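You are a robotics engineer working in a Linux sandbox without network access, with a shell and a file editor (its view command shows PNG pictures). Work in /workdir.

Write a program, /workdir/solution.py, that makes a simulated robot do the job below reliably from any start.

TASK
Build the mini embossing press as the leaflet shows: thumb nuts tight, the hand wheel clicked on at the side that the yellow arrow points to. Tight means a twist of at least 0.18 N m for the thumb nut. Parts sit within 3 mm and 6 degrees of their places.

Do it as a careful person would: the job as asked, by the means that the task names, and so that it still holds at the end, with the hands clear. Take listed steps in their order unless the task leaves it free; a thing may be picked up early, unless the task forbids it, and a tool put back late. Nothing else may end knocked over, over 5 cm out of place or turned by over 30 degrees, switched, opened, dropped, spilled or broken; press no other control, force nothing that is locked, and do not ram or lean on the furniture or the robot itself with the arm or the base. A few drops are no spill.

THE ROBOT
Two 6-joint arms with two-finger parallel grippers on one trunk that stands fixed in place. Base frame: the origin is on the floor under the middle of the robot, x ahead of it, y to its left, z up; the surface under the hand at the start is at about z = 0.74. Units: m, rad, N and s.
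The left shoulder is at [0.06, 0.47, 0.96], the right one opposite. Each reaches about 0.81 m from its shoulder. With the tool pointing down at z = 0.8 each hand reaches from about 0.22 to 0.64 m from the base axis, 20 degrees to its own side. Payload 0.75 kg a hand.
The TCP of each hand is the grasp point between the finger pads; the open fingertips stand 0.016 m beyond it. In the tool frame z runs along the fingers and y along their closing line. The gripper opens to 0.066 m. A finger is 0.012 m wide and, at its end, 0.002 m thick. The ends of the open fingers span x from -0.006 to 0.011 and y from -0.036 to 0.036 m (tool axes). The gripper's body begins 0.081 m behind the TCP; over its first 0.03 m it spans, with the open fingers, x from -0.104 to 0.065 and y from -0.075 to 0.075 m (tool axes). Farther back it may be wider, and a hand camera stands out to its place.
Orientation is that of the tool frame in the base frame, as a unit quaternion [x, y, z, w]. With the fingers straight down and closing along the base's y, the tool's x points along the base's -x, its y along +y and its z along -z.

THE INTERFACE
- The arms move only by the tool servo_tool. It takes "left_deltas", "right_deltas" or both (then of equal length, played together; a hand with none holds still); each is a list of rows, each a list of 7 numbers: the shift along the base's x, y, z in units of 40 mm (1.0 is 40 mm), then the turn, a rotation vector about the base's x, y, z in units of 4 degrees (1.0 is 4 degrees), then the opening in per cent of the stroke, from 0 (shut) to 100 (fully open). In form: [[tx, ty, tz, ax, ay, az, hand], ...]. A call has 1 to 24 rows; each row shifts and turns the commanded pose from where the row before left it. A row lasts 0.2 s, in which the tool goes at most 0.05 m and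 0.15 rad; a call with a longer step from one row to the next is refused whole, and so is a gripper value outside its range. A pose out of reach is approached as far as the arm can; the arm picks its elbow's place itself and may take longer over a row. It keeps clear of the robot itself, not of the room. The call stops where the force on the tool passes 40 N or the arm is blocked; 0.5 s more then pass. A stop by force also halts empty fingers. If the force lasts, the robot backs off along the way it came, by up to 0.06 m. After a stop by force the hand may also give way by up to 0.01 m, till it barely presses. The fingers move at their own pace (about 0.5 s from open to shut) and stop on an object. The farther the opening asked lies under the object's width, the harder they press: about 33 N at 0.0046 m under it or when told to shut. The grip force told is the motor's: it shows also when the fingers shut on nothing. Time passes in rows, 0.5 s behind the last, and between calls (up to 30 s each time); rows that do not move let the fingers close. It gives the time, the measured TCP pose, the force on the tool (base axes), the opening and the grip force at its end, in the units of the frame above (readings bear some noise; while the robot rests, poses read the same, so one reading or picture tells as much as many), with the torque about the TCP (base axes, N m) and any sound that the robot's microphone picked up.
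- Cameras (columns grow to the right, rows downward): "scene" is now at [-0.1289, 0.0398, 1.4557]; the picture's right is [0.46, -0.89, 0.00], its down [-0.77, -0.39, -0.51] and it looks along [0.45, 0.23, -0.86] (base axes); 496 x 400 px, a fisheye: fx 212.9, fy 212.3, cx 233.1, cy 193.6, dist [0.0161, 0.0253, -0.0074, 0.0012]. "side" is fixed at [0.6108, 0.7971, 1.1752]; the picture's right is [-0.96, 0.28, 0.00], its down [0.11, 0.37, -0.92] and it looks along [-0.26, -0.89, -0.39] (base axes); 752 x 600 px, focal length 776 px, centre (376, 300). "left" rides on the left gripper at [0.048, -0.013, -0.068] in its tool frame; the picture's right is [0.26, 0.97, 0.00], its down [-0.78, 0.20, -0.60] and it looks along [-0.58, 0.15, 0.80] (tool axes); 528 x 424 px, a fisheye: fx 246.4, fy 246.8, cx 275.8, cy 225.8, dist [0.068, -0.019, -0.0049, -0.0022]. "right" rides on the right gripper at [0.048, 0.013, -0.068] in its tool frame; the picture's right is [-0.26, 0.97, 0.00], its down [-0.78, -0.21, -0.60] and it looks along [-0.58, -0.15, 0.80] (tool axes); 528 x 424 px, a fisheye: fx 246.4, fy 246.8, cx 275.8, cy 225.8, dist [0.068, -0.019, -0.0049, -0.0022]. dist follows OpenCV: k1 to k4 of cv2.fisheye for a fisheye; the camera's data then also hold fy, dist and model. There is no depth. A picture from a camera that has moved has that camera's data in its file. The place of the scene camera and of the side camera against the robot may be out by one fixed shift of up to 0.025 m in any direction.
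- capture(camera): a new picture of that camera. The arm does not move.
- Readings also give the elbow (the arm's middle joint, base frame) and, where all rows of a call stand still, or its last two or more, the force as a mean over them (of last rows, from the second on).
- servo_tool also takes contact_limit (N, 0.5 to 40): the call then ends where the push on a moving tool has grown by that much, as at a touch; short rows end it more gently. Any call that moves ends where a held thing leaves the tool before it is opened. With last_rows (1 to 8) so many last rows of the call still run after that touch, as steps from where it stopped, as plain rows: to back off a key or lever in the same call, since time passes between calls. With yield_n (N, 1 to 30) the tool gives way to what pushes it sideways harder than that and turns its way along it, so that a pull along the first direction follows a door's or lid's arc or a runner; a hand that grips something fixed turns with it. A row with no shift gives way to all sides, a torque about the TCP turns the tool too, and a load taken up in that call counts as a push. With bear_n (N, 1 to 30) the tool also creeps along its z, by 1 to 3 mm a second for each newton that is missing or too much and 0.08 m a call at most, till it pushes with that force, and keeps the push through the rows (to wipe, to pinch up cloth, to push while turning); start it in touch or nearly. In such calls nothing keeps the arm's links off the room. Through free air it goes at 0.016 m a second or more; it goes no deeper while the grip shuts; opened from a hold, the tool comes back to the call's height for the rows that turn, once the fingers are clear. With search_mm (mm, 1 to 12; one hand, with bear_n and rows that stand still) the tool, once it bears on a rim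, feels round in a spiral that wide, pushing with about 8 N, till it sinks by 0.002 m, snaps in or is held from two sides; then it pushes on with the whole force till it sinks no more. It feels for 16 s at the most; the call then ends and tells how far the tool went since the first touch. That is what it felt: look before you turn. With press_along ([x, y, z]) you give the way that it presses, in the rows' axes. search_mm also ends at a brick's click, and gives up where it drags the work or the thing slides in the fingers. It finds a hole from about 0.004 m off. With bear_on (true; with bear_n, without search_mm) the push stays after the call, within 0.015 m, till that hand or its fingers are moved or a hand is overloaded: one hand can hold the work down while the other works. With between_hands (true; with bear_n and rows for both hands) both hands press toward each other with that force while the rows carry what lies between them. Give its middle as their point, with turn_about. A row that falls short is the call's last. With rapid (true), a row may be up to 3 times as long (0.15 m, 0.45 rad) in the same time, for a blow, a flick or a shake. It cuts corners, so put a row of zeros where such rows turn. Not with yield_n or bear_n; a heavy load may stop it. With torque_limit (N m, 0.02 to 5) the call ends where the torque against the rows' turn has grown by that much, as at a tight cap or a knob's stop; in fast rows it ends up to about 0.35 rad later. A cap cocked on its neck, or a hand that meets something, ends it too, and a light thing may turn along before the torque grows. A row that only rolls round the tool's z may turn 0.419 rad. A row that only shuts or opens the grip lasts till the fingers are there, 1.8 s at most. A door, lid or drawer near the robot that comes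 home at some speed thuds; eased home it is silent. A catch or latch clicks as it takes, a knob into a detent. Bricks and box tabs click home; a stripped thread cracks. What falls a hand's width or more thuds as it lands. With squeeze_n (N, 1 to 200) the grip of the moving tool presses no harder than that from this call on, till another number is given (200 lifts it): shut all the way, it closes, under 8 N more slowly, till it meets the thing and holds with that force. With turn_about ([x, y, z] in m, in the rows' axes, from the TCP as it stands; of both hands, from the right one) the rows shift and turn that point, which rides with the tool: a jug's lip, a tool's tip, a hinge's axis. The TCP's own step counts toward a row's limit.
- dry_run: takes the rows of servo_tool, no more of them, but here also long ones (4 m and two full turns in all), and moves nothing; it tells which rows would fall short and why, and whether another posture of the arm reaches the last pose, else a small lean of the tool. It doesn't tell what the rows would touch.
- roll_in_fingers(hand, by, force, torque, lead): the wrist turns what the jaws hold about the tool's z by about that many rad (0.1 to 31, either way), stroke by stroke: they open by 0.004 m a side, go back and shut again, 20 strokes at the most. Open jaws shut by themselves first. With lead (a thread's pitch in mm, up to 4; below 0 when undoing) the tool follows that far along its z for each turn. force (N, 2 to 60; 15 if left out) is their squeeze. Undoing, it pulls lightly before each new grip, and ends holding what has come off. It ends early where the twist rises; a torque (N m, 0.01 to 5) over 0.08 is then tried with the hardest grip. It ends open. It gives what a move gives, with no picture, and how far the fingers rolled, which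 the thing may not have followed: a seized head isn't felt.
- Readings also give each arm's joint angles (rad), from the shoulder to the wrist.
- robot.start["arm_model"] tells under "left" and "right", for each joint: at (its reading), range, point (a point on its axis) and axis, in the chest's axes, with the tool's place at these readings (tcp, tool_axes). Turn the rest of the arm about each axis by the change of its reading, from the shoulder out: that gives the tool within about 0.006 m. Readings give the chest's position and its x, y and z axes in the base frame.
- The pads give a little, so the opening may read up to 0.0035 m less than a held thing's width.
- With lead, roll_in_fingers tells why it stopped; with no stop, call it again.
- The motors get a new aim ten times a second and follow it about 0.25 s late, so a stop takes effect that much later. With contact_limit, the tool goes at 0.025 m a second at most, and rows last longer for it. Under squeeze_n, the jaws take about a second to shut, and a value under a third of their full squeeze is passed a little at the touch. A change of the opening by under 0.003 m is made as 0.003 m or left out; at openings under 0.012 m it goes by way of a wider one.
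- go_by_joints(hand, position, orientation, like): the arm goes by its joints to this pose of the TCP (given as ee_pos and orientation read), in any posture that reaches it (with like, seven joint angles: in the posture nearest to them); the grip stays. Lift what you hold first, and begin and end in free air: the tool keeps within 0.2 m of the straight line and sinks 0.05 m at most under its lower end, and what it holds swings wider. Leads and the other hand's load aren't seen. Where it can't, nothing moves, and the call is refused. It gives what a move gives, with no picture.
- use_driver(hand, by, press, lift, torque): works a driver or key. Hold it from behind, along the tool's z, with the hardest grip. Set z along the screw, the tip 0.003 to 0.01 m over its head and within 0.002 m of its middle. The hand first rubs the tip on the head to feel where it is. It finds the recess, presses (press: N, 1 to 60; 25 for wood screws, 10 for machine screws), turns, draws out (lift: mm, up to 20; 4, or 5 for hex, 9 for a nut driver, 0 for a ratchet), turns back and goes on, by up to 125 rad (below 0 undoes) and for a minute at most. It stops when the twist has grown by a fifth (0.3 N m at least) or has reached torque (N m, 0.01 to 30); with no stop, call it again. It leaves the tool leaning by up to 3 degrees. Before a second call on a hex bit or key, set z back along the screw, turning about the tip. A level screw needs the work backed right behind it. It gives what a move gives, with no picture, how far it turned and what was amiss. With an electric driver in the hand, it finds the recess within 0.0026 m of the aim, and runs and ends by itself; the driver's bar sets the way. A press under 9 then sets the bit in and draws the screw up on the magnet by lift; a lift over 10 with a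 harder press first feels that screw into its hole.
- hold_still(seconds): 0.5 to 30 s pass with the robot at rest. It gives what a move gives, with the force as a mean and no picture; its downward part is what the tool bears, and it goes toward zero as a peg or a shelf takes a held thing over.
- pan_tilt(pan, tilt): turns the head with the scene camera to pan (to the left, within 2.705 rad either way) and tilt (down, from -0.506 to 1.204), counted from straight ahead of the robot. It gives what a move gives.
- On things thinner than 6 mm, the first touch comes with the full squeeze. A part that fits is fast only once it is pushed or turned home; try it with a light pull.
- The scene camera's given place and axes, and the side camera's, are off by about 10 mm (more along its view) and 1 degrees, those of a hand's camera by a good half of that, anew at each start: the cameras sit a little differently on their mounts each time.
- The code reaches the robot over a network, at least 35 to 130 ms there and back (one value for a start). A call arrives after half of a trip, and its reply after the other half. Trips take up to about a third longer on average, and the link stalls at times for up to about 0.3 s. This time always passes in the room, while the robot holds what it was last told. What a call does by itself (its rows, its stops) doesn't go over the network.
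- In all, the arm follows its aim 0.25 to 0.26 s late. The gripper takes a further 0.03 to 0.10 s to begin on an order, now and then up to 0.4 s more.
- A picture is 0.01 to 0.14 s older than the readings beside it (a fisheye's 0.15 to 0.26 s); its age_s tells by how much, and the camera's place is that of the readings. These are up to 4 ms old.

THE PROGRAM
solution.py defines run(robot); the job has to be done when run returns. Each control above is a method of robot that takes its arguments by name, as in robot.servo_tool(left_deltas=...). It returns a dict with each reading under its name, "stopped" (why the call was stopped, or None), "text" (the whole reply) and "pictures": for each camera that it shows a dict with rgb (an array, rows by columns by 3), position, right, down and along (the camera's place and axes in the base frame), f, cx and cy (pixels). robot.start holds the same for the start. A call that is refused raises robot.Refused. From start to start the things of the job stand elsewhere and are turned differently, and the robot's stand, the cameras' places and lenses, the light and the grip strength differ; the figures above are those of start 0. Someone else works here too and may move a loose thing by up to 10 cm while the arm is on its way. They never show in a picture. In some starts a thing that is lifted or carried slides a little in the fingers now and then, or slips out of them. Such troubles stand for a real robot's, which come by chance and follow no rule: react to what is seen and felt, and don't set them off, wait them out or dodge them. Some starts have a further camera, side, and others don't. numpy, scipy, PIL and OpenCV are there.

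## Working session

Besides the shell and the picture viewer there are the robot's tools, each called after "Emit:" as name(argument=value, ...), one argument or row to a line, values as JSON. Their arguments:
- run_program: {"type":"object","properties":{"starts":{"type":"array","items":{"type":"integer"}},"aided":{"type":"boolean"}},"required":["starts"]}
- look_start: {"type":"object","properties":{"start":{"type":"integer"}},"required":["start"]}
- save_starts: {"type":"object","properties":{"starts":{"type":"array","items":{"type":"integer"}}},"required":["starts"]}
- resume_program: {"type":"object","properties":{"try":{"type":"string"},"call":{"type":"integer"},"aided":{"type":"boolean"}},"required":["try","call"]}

Start 0 reads:
t: 0.0
left_ee_pos: [0.4537, 0.2999, 0.9977]
left_orientation: [0.001, 1.0, 0.003, -0.008]
left_wrist_force: [0.0, 0.6, -0.1]
left_moment: [-0.02, -0.02, -0.03]
left_finger_gap: 0.0661
left_grip_force: 0.2
left_joint angles: [0.408, 0.26, 0.0, 1.435, 0.0, 1.464, 0.405]
left_elbow: [0.184, 0.4172, 1.2349]
right_ee_pos: [0.3476, -0.0547, 0.991]
right_orientation: [-0.003, 1.0, -0.007, -0.006]
right_wrist_force: [0.6, -0.3, 0.8]
right_moment: [0.01, 0.03, 0.04]
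right_finger_gap: 0.0661
right_grip_force: 0.0
right_joint angles: [0.965, 0.555, 0.0, 0.993, 0.002, 1.611, 0.958]
right_elbow: [0.1792, -0.299, 1.1839]
chest position: [-0.0001, 0.0, 0.9601]
chest axes: [[1.0, 0.0004, 0.0], [-0.0004, 1.0, 0.0], [0.0, 0.0, 1.0]]
head pan, tilt: [0.473, 1.037]
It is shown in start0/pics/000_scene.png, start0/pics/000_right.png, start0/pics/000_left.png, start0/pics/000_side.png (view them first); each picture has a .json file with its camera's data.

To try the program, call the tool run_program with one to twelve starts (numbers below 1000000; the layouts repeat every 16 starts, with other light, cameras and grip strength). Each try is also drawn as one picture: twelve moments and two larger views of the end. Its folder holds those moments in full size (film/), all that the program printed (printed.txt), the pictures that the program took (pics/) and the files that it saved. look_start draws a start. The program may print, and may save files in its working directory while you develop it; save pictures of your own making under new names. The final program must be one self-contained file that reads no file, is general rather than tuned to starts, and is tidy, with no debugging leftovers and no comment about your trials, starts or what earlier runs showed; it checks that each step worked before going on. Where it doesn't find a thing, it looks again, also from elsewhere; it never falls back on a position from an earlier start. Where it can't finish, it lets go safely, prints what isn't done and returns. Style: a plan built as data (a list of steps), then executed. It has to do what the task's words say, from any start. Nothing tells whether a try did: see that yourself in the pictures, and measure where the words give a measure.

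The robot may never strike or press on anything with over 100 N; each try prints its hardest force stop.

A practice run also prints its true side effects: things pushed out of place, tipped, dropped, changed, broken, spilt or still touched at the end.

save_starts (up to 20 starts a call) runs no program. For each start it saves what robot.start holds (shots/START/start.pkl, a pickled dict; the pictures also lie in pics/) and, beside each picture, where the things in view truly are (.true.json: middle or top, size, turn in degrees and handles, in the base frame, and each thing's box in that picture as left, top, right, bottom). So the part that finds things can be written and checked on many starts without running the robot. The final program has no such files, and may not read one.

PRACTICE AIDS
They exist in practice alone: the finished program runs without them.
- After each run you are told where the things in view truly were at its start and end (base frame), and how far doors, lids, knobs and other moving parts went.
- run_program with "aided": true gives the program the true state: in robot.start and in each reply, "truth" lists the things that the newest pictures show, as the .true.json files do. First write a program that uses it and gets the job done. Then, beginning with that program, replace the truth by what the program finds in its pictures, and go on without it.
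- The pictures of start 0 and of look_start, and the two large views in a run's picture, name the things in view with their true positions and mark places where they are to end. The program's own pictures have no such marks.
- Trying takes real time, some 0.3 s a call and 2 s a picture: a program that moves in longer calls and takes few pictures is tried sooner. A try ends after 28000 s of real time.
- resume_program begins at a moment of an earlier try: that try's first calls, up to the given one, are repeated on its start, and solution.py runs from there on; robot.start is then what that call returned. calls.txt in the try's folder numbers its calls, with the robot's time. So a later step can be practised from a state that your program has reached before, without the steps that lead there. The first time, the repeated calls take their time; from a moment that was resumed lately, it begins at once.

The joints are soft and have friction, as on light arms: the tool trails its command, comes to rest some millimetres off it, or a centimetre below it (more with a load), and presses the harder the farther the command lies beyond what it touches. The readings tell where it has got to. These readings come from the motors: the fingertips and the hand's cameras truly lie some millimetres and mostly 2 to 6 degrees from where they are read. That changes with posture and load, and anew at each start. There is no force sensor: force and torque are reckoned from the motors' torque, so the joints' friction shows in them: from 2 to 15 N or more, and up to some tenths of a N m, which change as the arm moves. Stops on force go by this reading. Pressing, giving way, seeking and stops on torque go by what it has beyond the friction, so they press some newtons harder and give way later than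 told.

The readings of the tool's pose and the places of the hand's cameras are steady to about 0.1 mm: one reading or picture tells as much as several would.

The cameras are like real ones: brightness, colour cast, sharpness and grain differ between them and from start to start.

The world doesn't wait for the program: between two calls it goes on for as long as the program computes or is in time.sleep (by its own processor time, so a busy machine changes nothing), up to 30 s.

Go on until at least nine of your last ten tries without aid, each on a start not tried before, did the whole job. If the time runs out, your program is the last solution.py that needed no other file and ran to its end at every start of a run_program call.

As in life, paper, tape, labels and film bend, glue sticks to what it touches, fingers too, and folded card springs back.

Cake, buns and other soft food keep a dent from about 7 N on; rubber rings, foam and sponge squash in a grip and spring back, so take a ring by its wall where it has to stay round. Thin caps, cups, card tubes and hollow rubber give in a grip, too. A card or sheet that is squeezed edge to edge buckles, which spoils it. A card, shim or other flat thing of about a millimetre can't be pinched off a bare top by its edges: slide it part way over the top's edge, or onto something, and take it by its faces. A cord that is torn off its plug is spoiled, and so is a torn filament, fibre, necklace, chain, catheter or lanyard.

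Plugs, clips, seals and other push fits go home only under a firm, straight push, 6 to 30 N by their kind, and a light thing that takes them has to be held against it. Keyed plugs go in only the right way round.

```bash
cd /workdir; ls -laR . | head -50; cat start0/pics/*.json; nproc; free -g; python3 -V
```

```text
.:
total 16
drwxr-xr-x  4 agent agent 4096 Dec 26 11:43 .
drwxr-xr-x 22 root  root  4096 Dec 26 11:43 ..
drwxr-xr-x  2 agent agent 4096 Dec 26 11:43 pics
drwxr-xr-x  3 agent agent 4096 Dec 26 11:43 start0

./pics:
total 8
drwxr-xr-x 2 agent agent 4096 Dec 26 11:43 .
drwxr-xr-x 4 agent agent 4096 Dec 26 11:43 ..

./start0:
total 12
drwxr-xr-x 3 agent agent 4096 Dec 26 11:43 .
drwxr-xr-x 4 agent agent 4096 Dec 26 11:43 ..
drwxr-xr-x 2 agent agent 4096 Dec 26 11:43 pics

./start0/pics:
total 1600
drwxr-xr-x 2 agent agent   4096 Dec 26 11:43 .
drwxr-xr-x 3 agent agent   4096 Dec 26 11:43 ..
-rw-r--r-- 1 agent agent    273 Jan  1  1970 000_left.json
-rw-r--r-- 1 agent agent 285950 Jan  1  1970 000_left.png
-rw-r--r-- 1 agent agent    276 Jan  1  1970 000_right.json
-rw-r--r-- 1 agent agent 335318 Jan  1  1970 000_right.png
-rw-r--r-- 1 agent agent    272 Jan  1  1970 000_scene.json
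-rw-r--r-- 1 agent agent 288098 Jan  1  1970 000_scene.png
-rw-r--r-- 1 agent agent    196 Jan  1  1970 000_side.json
-rw-r--r-- 1 agent agent 700244 Jan  1  1970 000_side.png
{"position": [0.4079, 0.287, 1.0658], "right": [-0.2536, 0.9672, 0.0113], "down": [0.7854, 0.1991, 0.5861], "along": [0.5646, 0.1576, -0.8102], "f": 246.4, "cx": 275.8, "cy": 225.8, "fy": 246.8, "dist": [0.068, -0.019, -0.0049, -0.0022], "model": "fisheye", "age_s": 0.175}{"position": [0.3008, -0.0421, 1.0594], "right": [0.2507, 0.968, -0.0156], "down": [0.7833, -0.1933, 0.5907], "along": [0.5687, -0.1603, -0.8067], "f": 246.4, "cx": 275.8, "cy": 225.8, "fy": 246.8, "dist": [0.068, -0.019, -0.0049, -0.0022], "model": "fisheye", "age_s": 0.171}{"position": [-0.1289, 0.0398, 1.4557], "right": [0.4553, -0.8903, 0.0], "down": [-0.7666, -0.392, -0.5086], "along": [0.4528, 0.2315, -0.861], "f": 212.9, "cx": 233.1, "cy": 193.6, "fy": 212.3, "dist": [0.0161, 0.0253, -0.0074, 0.0012], "model": "fisheye", "age_s": 0.23}{"position": [0.6108, 0.7971, 1.1752], "right": [-0.961, 0.2766, 0.0], "down": [0.1065, 0.3701, -0.9228], "along": [-0.2553, -0.8868, -0.3852], "f": 776.0, "cx": 376.0, "cy": 300.0, "age_s": 0.03}2
               total        used        free      shared  buff/cache   available
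Mem:               3           0           3           0           0           3
Swap:              0           0           0
Python 3.13.15
```

View /workdir/start0/pics/000_scene.png

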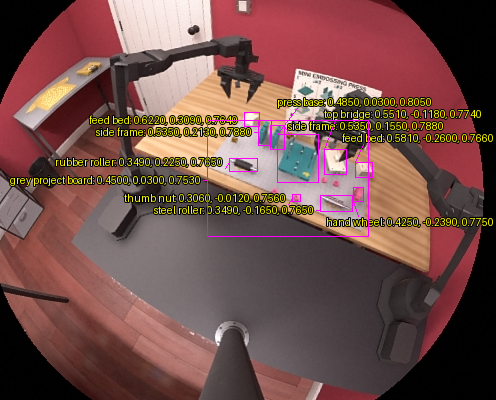

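View /workdir/start0/pics/000_right.png

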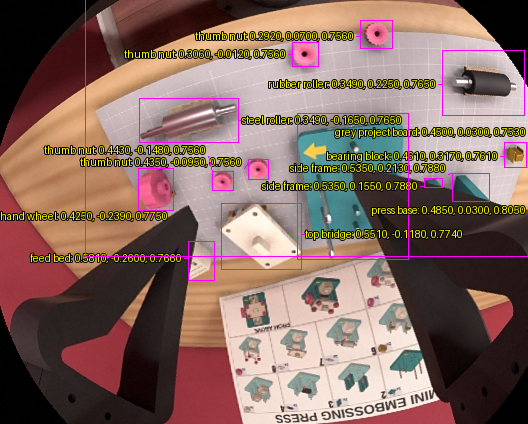

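View /workdir/start0/pics/000_left.png

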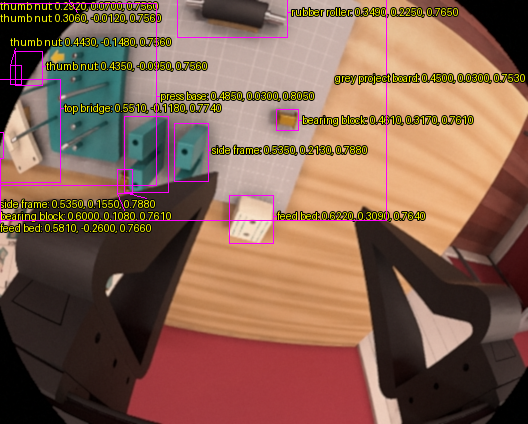

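View /workdir/start0/pics/000_side.png

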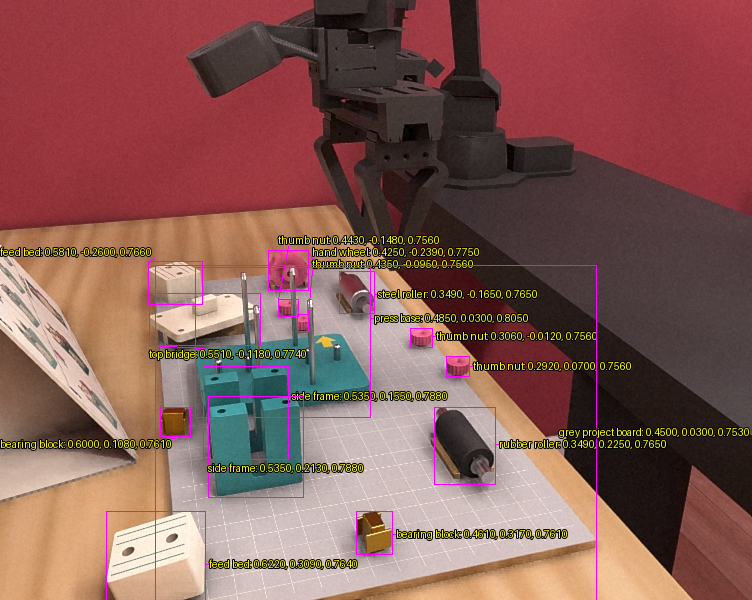

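Emit:
save_starts(
  starts=[0,1,2,3,4,5,6,7,8,9,10,11,12,13,14,15],
)

```text
shots/0: start.pkl, pics/000_scene.true.json, pics/000_right.true.json, pics/000_left.true.json, pics/000_side.true.json
shots/1: start.pkl, pics/000_scene.true.json, pics/000_right.true.json, pics/000_left.true.json, pics/000_side.true.json
shots/2: start.pkl, pics/000_scene.true.json, pics/000_right.true.json, pics/000_left.true.json, pics/000_side.true.json
shots/3: start.pkl, pics/000_scene.true.json, pics/000_right.true.json, pics/000_left.true.json, pics/000_side.true.json
shots/4: start.pkl, pics/000_scene.true.json, pics/000_right.true.json, pics/000_left.true.json, pics/000_side.true.json
shots/5: start.pkl, pics/000_scene.true.json, pics/000_right.true.json, pics/000_left.true.json, pics/000_side.true.json
shots/6: start.pkl, pics/000_scene.true.json, pics/000_right.true.json, pics/000_left.true.json, pics/000_side.true.json
shots/7: start.pkl, pics/000_scene.true.json, pics/000_right.true.json, pics/000_left.true.json, pics/000_side.true.json
shots/8: start.pkl, pics/000_scene.true.json, pics/000_right.true.json, pics/000_left.true.json, pics/000_side.true.json
shots/9: start.pkl, pics/000_scene.true.json, pics/000_right.true.json, pics/000_left.true.json, pics/000_side.true.json
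shots/10: start.pkl, pics/000_scene.true.json, pics/000_right.true.json, pics/000_left.true.json, pics/000_side.true.json
shots/11: start.pkl, pics/000_scene.true.json, pics/000_right.true.json, pics/000_left.true.json, pics/000_side.true.json
shots/12: start.pkl, pics/000_scene.true.json, pics/000_right.true.json, pics/000_left.true.json, pics/000_side.true.json
shots/13: start.pkl, pics/000_scene.true.json, pics/000_right.true.json, pics/000_left.true.json, pics/000_side.true.json
shots/14: start.pkl, pics/000_scene.true.json, pics/000_right.true.json, pics/000_left.true.json, pics/000_side.true.json
shots/15: start.pkl, pics/000_scene.true.json, pics/000_right.true.json, pics/000_left.true.json, pics/000_side.true.json
```

```bash
cd /workdir; ls -R shots/0; cat shots/0/pics/000_scene.true.json; echo; cat shots/0/pics/000_right.true.json; echo;  python3 -c "
import pickle
s=pickle.load(open('shots/0/start.pkl','rb'))
for k,v in s.items():
    if k!='pictures': print(k,':',v)
for k,v in s['pictures'].items(): print(k,{a:(b if a!='rgb' else b.shape) for a,b in v.items()})
"; python3 -c "import cv2,scipy,numpy;print(cv2.__version__,scipy.__version__,numpy.__version__)"; pip list 2>/dev/null
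```

```text
shots/0:
pics
start.pkl

shots/0/pics:
000_left.json
000_left.png
000_left.true.json
000_right.json
000_right.png
000_right.true.json
000_scene.json
000_scene.png
000_scene.true.json
000_side.json
000_side.png
000_side.true.json
{"time_s": 0.0, "things": [{"name": "side frame", "centre": [0.535, 0.155, 0.788], "size": [0.018, 0.074, 0.078], "yaw": -90.0, "tilt": 0, "foot_top_z": [0.749, 0.827], "box": [270, 125, 284, 149]}, {"name": "bearing block", "centre": [0.461, 0.317, 0.761], "size": [0.024, 0.021, 0.025], "yaw": 95.0, "tilt": 0, "foot_top_z": [0.749, 0.774]}, {"name": "feed bed", "centre": [0.622, 0.309, 0.764], "size": [0.052, 0.058, 0.035], "yaw": 84.0, "tilt": 13, "foot_top_z": [0.74, 0.788], "box": [244, 112, 259, 126]}, {"name": "side frame", "centre": [0.535, 0.213, 0.788], "size": [0.018, 0.074, 0.078], "yaw": -90.0, "tilt": 0, "foot_top_z": [0.749, 0.827], "box": [258, 120, 271, 145]}, {"name": "bearing block", "centre": [0.6, 0.108, 0.761], "size": [0.024, 0.021, 0.025], "yaw": -11.0, "tilt": 0, "foot_top_z": [0.749, 0.774]}, {"name": "feed bed", "centre": [0.581, -0.26, 0.766], "size": [0.052, 0.058, 0.035], "yaw": -155.0, "tilt": 0, "foot_top_z": [0.749, 0.784], "box": [355, 162, 372, 177]}, {"name": "rubber roller", "centre": [0.349, 0.225, 0.765], "size": [0.032, 0.032, 0.112], "yaw": 4.0, "tilt": 90, "foot_top_z": [0.748, 0.782], "box": [229, 158, 257, 171]}, {"name": "steel roller", "centre": [0.349, -0.165, 0.765], "size": [0.032, 0.032, 0.133], "yaw": 4.0, "tilt": 90, "foot_top_z": [0.747, 0.782], "box": [320, 195, 352, 211]}, {"name": "top bridge", "centre": [0.551, -0.118, 0.774], "size": [0.116, 0.074, 0.044], "yaw": -155.0, "tilt": 0, "foot_top_z": [0.752, 0.796], "box": [324, 149, 346, 174]}, {"name": "thumb nut", "centre": [0.292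, 0.07, 0.756], "size": [0.026, 0.026, 0.015], "yaw": -156.0, "tilt": 0, "foot_top_z": [0.749, 0.764]}, {"name": "thumb nut", "centre": [0.306, -0.012, 0.756], "size": [0.026, 0.026, 0.015], "yaw": -18.0, "tilt": 0, "foot_top_z": [0.749, 0.764], "box": [292, 194, 300, 201]}, {"name": "thumb nut", "centre": [0.435, -0.095, 0.756], "size": [0.026, 0.026, 0.015], "yaw": -90.0, "tilt": 0, "foot_top_z": [0.749, 0.764]}, {"name": "thumb nut", "centre": [0.443, -0.148, 0.756], "size": [0.026, 0.026, 0.015], "yaw": -143.0, "tilt": 0, "foot_top_z": [0.749, 0.764]}, {"name": "hand wheel", "centre": [0.425, -0.239, 0.775], "size": [0.052, 0.052, 0.028], "yaw": 15.0, "tilt": 90, "foot_top_z": [0.749, 0.801], "box": [353, 187, 363, 201]}, {"name": "grey project board", "centre": [0.45, 0.03, 0.753], "size": [0.66, 0.32, 0.026], "yaw": -90.0, "tilt": 0, "foot_top_z": [0.74, 0.766], "box": [207, 120, 368, 236]}, {"name": "press base", "centre": [0.485, 0.03, 0.805], "size": [0.136, 0.172, 0.111], "yaw": -90.0, "tilt": 0, "foot_top_z": [0.749, 0.86], "box": [277, 134, 318, 182]}]}
{"time_s": 0.0, "things": [{"name": "side frame", "centre": [0.535, 0.155, 0.788], "size": [0.018, 0.074, 0.078], "yaw": -90.0, "tilt": 0, "foot_top_z": [0.749, 0.827], "box": [424, 178, 442, 187]}, {"name": "bearing block", "centre": [0.461, 0.317, 0.761], "size": [0.024, 0.021, 0.025], "yaw": 95.0, "tilt": 0, "foot_top_z": [0.749, 0.774], "box": [504, 142, 526, 167]}, {"name": "feed bed", "centre": [0.622, 0.309, 0.764], "size": [0.052, 0.058, 0.035], "yaw": 84.0, "tilt": 13, "foot_top_z": [0.74, 0.788]}, {"name": "side frame", "centre": [0.535, 0.213, 0.788], "size": [0.018, 0.074, 0.078], "yaw": -90.0, "tilt": 0, "foot_top_z": [0.749, 0.827], "box": [452, 173, 489, 201]}, {"name": "bearing block", "centre":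 [0.6, 0.108, 0.761], "size": [0.024, 0.021, 0.025], "yaw": -11.0, "tilt": 0, "foot_top_z": [0.749, 0.774]}, {"name": "feed bed", "centre": [0.581, -0.26, 0.766], "size": [0.052, 0.058, 0.035], "yaw": -155.0, "tilt": 0, "foot_top_z": [0.749, 0.784], "box": [188, 241, 214, 280]}, {"name": "rubber roller", "centre": [0.349, 0.225, 0.765], "size": [0.032, 0.032, 0.112], "yaw": 4.0, "tilt": 90, "foot_top_z": [0.748, 0.782], "box": [442, 50, 524, 115]}, {"name": "steel roller", "centre": [0.349, -0.165, 0.765], "size": [0.032, 0.032, 0.133], "yaw": 4.0, "tilt": 90, "foot_top_z": [0.747, 0.782], "box": [139, 98, 238, 142]}, {"name": "top bridge", "centre": [0.551, -0.118, 0.774], "size": [0.116, 0.074, 0.044], "yaw": -155.0, "tilt": 0, "foot_top_z": [0.752, 0.796], "box": [221, 203, 301, 269]}, {"name": "thumb nut", "centre": [0.292, 0.07, 0.756], "size": [0.026, 0.026, 0.015], "yaw": -156.0, "tilt": 0, "foot_top_z": [0.749, 0.764], "box": [360, 20, 392, 48]}, {"name": "thumb nut", "centre": [0.306, -0.012, 0.756], "size": [0.026, 0.026, 0.015], "yaw": -18.0, "tilt": 0, "foot_top_z": [0.749, 0.764], "box": [292, 42, 318, 66]}, {"name": "thumb nut", "centre": [0.435, -0.095, 0.756], "size": [0.026, 0.026, 0.015], "yaw": -90.0, "tilt": 0, "foot_top_z": [0.749, 0.764], "box": [248, 159, 268, 179]}, {"name": "thumb nut", "centre": [0.443, -0.148, 0.756], "size": [0.026, 0.026, 0.015], "yaw": -143.0, "tilt": 0, "foot_top_z": [0.749, 0.764], "box": [212, 171, 233, 190]}, {"name": "hand wheel", "centre": [0.425, -0.239, 0.775], "size": [0.052, 0.052, 0.028], "yaw": 15.0, "tilt": 90, "foot_top_z": [0.749, 0.801], "box": [138, 168, 173, 210]}, {"name": "grey project board", "centre": [0.45, 0.03, 0.753], "size": [0.66, 0.32, 0.026], "yaw": -90.0, "tilt": 0, "foot_top_z": [0.74, 0.766],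 "box": [85, -2, 566, 256]}, {"name": "press base", "centre": [0.485, 0.03, 0.805], "size": [0.136, 0.172, 0.111], "yaw": -90.0, "tilt": 0, "foot_top_z": [0.749, 0.86], "box": [297, 113, 408, 259]}]}
stopped : None
text : t: 0.0
left_ee_pos: [0.4537, 0.2999, 0.9977]
left_orientation: [0.001, 1.0, 0.003, -0.008]
left_wrist_force: [0.0, 0.6, -0.1]
left_moment: [-0.02, -0.02, -0.03]
left_finger_gap: 0.0661
left_grip_force: 0.2
left_joint angles: [0.408, 0.26, 0.0, 1.435, 0.0, 1.464, 0.405]
left_elbow: [0.184, 0.4172, 1.2349]
right_ee_pos: [0.3476, -0.0547, 0.991]
right_orientation: [-0.003, 1.0, -0.007, -0.006]
right_wrist_force: [0.6, -0.3, 0.8]
right_moment: [0.01, 0.03, 0.04]
right_finger_gap: 0.0661
right_grip_force: 0.0
right_joint angles: [0.965, 0.555, 0.0, 0.993, 0.002, 1.611, 0.958]
right_elbow: [0.1792, -0.299, 1.1839]
chest position: [-0.0001, 0.0, 0.9601]
chest axes: [[1.0, 0.0004, 0.0], [-0.0004, 1.0, 0.0], [0.0, 0.0, 1.0]]
head pan, tilt: [0.473, 1.037]
t : 0.0
left_ee_pos : [0.4537, 0.2999, 0.9977]
left_orientation : [0.001, 1.0, 0.003, -0.008]
left_wrist_force : [0.0, 0.6, -0.1]
left_moment : [-0.02, -0.02, -0.03]
left_finger_gap : 0.0661
left_grip_force : 0.2
left_joint angles : [0.408, 0.26, 0.0, 1.435, 0.0, 1.464, 0.405]
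left_elbow : [0.184, 0.4172, 1.2349]
right_ee_pos : [0.3476, -0.0547, 0.991]
right_orientation : [-0.003, 1.0, -0.007, -0.006]
right_wrist_force : [0.6, -0.3, 0.8]
right_moment : [0.01, 0.03, 0.04]
right_finger_gap : 0.0661
right_grip_force : 0.0
right_joint angles : [0.965, 0.555, 0.0, 0.993, 0.002, 1.611, 0.958]
right_elbow : [0.1792, -0.299, 1.1839]
chest position : [-0.0001, 0.0, 0.9601]
chest axes : [[1.0, 0.0004, 0.0], [-0.0004, 1.0, 0.0], [0.0, 0.0, 1.0]]
head pan, tilt : [0.473, 1.037]
arm_model : {'left': {'at': [0.40806, 0.26075, 0.0, 1.43414, -0.00035, 1.46468, 0.40474], 'range': [[-3.05433, 3.05433], [-1.81514, 1.22173], [0.0, 0.0], [0.03491, 3.10669], [-3.05433, 3.05433], [-1.8326, 2.19911], [-3.05433, 3.05433]], 'point': [[0.06, 0.47, -0.048], [0.06, 0.47, 0.0], [0.06, 0.47, 0.0], [0.1838, 0.4165, 0.2745], [0.3659, 0.3377, 0.2498], [0.457, 0.2983, 0.2374], [0.4553, 0.2991, 0.1327]], 'axis': [[0.0, 0.0, -1.0], [0.3969, 0.9179, 0.0], [0.0, 0.0, 0.0], [0.3969, 0.9179, 0.0], [-0.9108, 0.3938, 0.1237], [0.3969, 0.9179, 0.0004], [0.0163, -0.0075, 0.9998]], 'slides': [False, False, False, False, False, False, False], 'tcp': [0.4538, 0.2998, 0.0377], 'tool_axes': [[-0.9999, 0.0025, 0.0156], [0.0026, 1.0, 0.0075], [-0.0156, 0.0075, -0.9999]]}, 'right': {'at': [0.96429, 0.55432, 0.0, 0.99379, 0.00209, 1.61164, 0.95853], 'range': [[-3.05433, 3.05433], [-1.81514, 1.22173], [0.0, 0.0], [0.03491, 3.10669], [-3.05433, 3.05433], [-1.8326, 2.19911], [-3.05433, 3.05433]], 'point': [[0.06, -0.47, -0.0481], [0.06, -0.47, 0.0], [0.06, -0.47, 0.0], [0.1788, -0.2987, 0.2237], [0.2928, -0.1344, 0.2283], [0.3498, -0.0522, 0.2306], [0.3485, -0.0536, 0.1258]], 'axis': [[0.0, 0.0, 1.0], [-0.8217, 0.5699, 0.0], [0.0, 0.0, 0.0], [-0.8217, 0.5699, 0.0], [0.5698, 0.8215, 0.0227], [-0.8217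, 0.5699, 0.0022], [-0.0121, -0.0136, -0.9998]], 'slides': [False, False, False, False, False, False, False], 'tcp': [0.3474, -0.0549, 0.0309], 'tool_axes': [[-0.9999, -0.0051, 0.0114], [-0.0052, 0.9999, -0.0136], [-0.0113, -0.0136, -0.9998]]}}
scene {'position': array([-0.1289,  0.0398,  1.4557]), 'right': array([ 0.4553, -0.8903,  0.    ]), 'down': array([-0.7666, -0.392 , -0.5086]), 'along': array([ 0.4528,  0.2315, -0.861 ]), 'f': 212.9, 'cx': 233.1, 'cy': 193.6, 'fy': 212.3, 'dist': array([ 0.0161,  0.0253, -0.0074,  0.0012]), 'model': 'fisheye', 'age_s': 0.23, 'rgb': (400, 496, 3)}
right {'position': array([ 0.3008, -0.0421,  1.0594]), 'right': array([ 0.2507,  0.968 , -0.0156]), 'down': array([ 0.7833, -0.1933,  0.5907]), 'along': array([ 0.5687, -0.1603, -0.8067]), 'f': 246.4, 'cx': 275.8, 'cy': 225.8, 'fy': 246.8, 'dist': array([ 0.068 , -0.019 , -0.0049, -0.0022]), 'model': 'fisheye', 'age_s': 0.171, 'rgb': (424, 528, 3)}
left {'position': array([0.4079, 0.287 , 1.0658]), 'right': array([-0.2536,  0.9672,  0.0113]), 'down': array([0.7854, 0.1991, 0.5861]), 'along': array([ 0.5646,  0.1576, -0.8102]), 'f': 246.4, 'cx': 275.8, 'cy': 225.8, 'fy': 246.8, 'dist': array([ 0.068 , -0.019 , -0.0049, -0.0022]), 'model': 'fisheye', 'age_s': 0.175, 'rgb': (424, 528, 3)}
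side {'position': array([0.6108, 0.7971, 1.1752]), 'right': array([-0.961 ,  0.2766,  0.    ]), 'down': array([ 0.1065,  0.3701, -0.9228]), 'along': array([-0.2553, -0.8868, -0.3852]), 'f': 776.0, 'cx': 376.0, 'cy': 300.0, 'age_s': 0.03, 'rgb': (600, 752, 3)}
4.12.0 1.16.1 2.3.5
```

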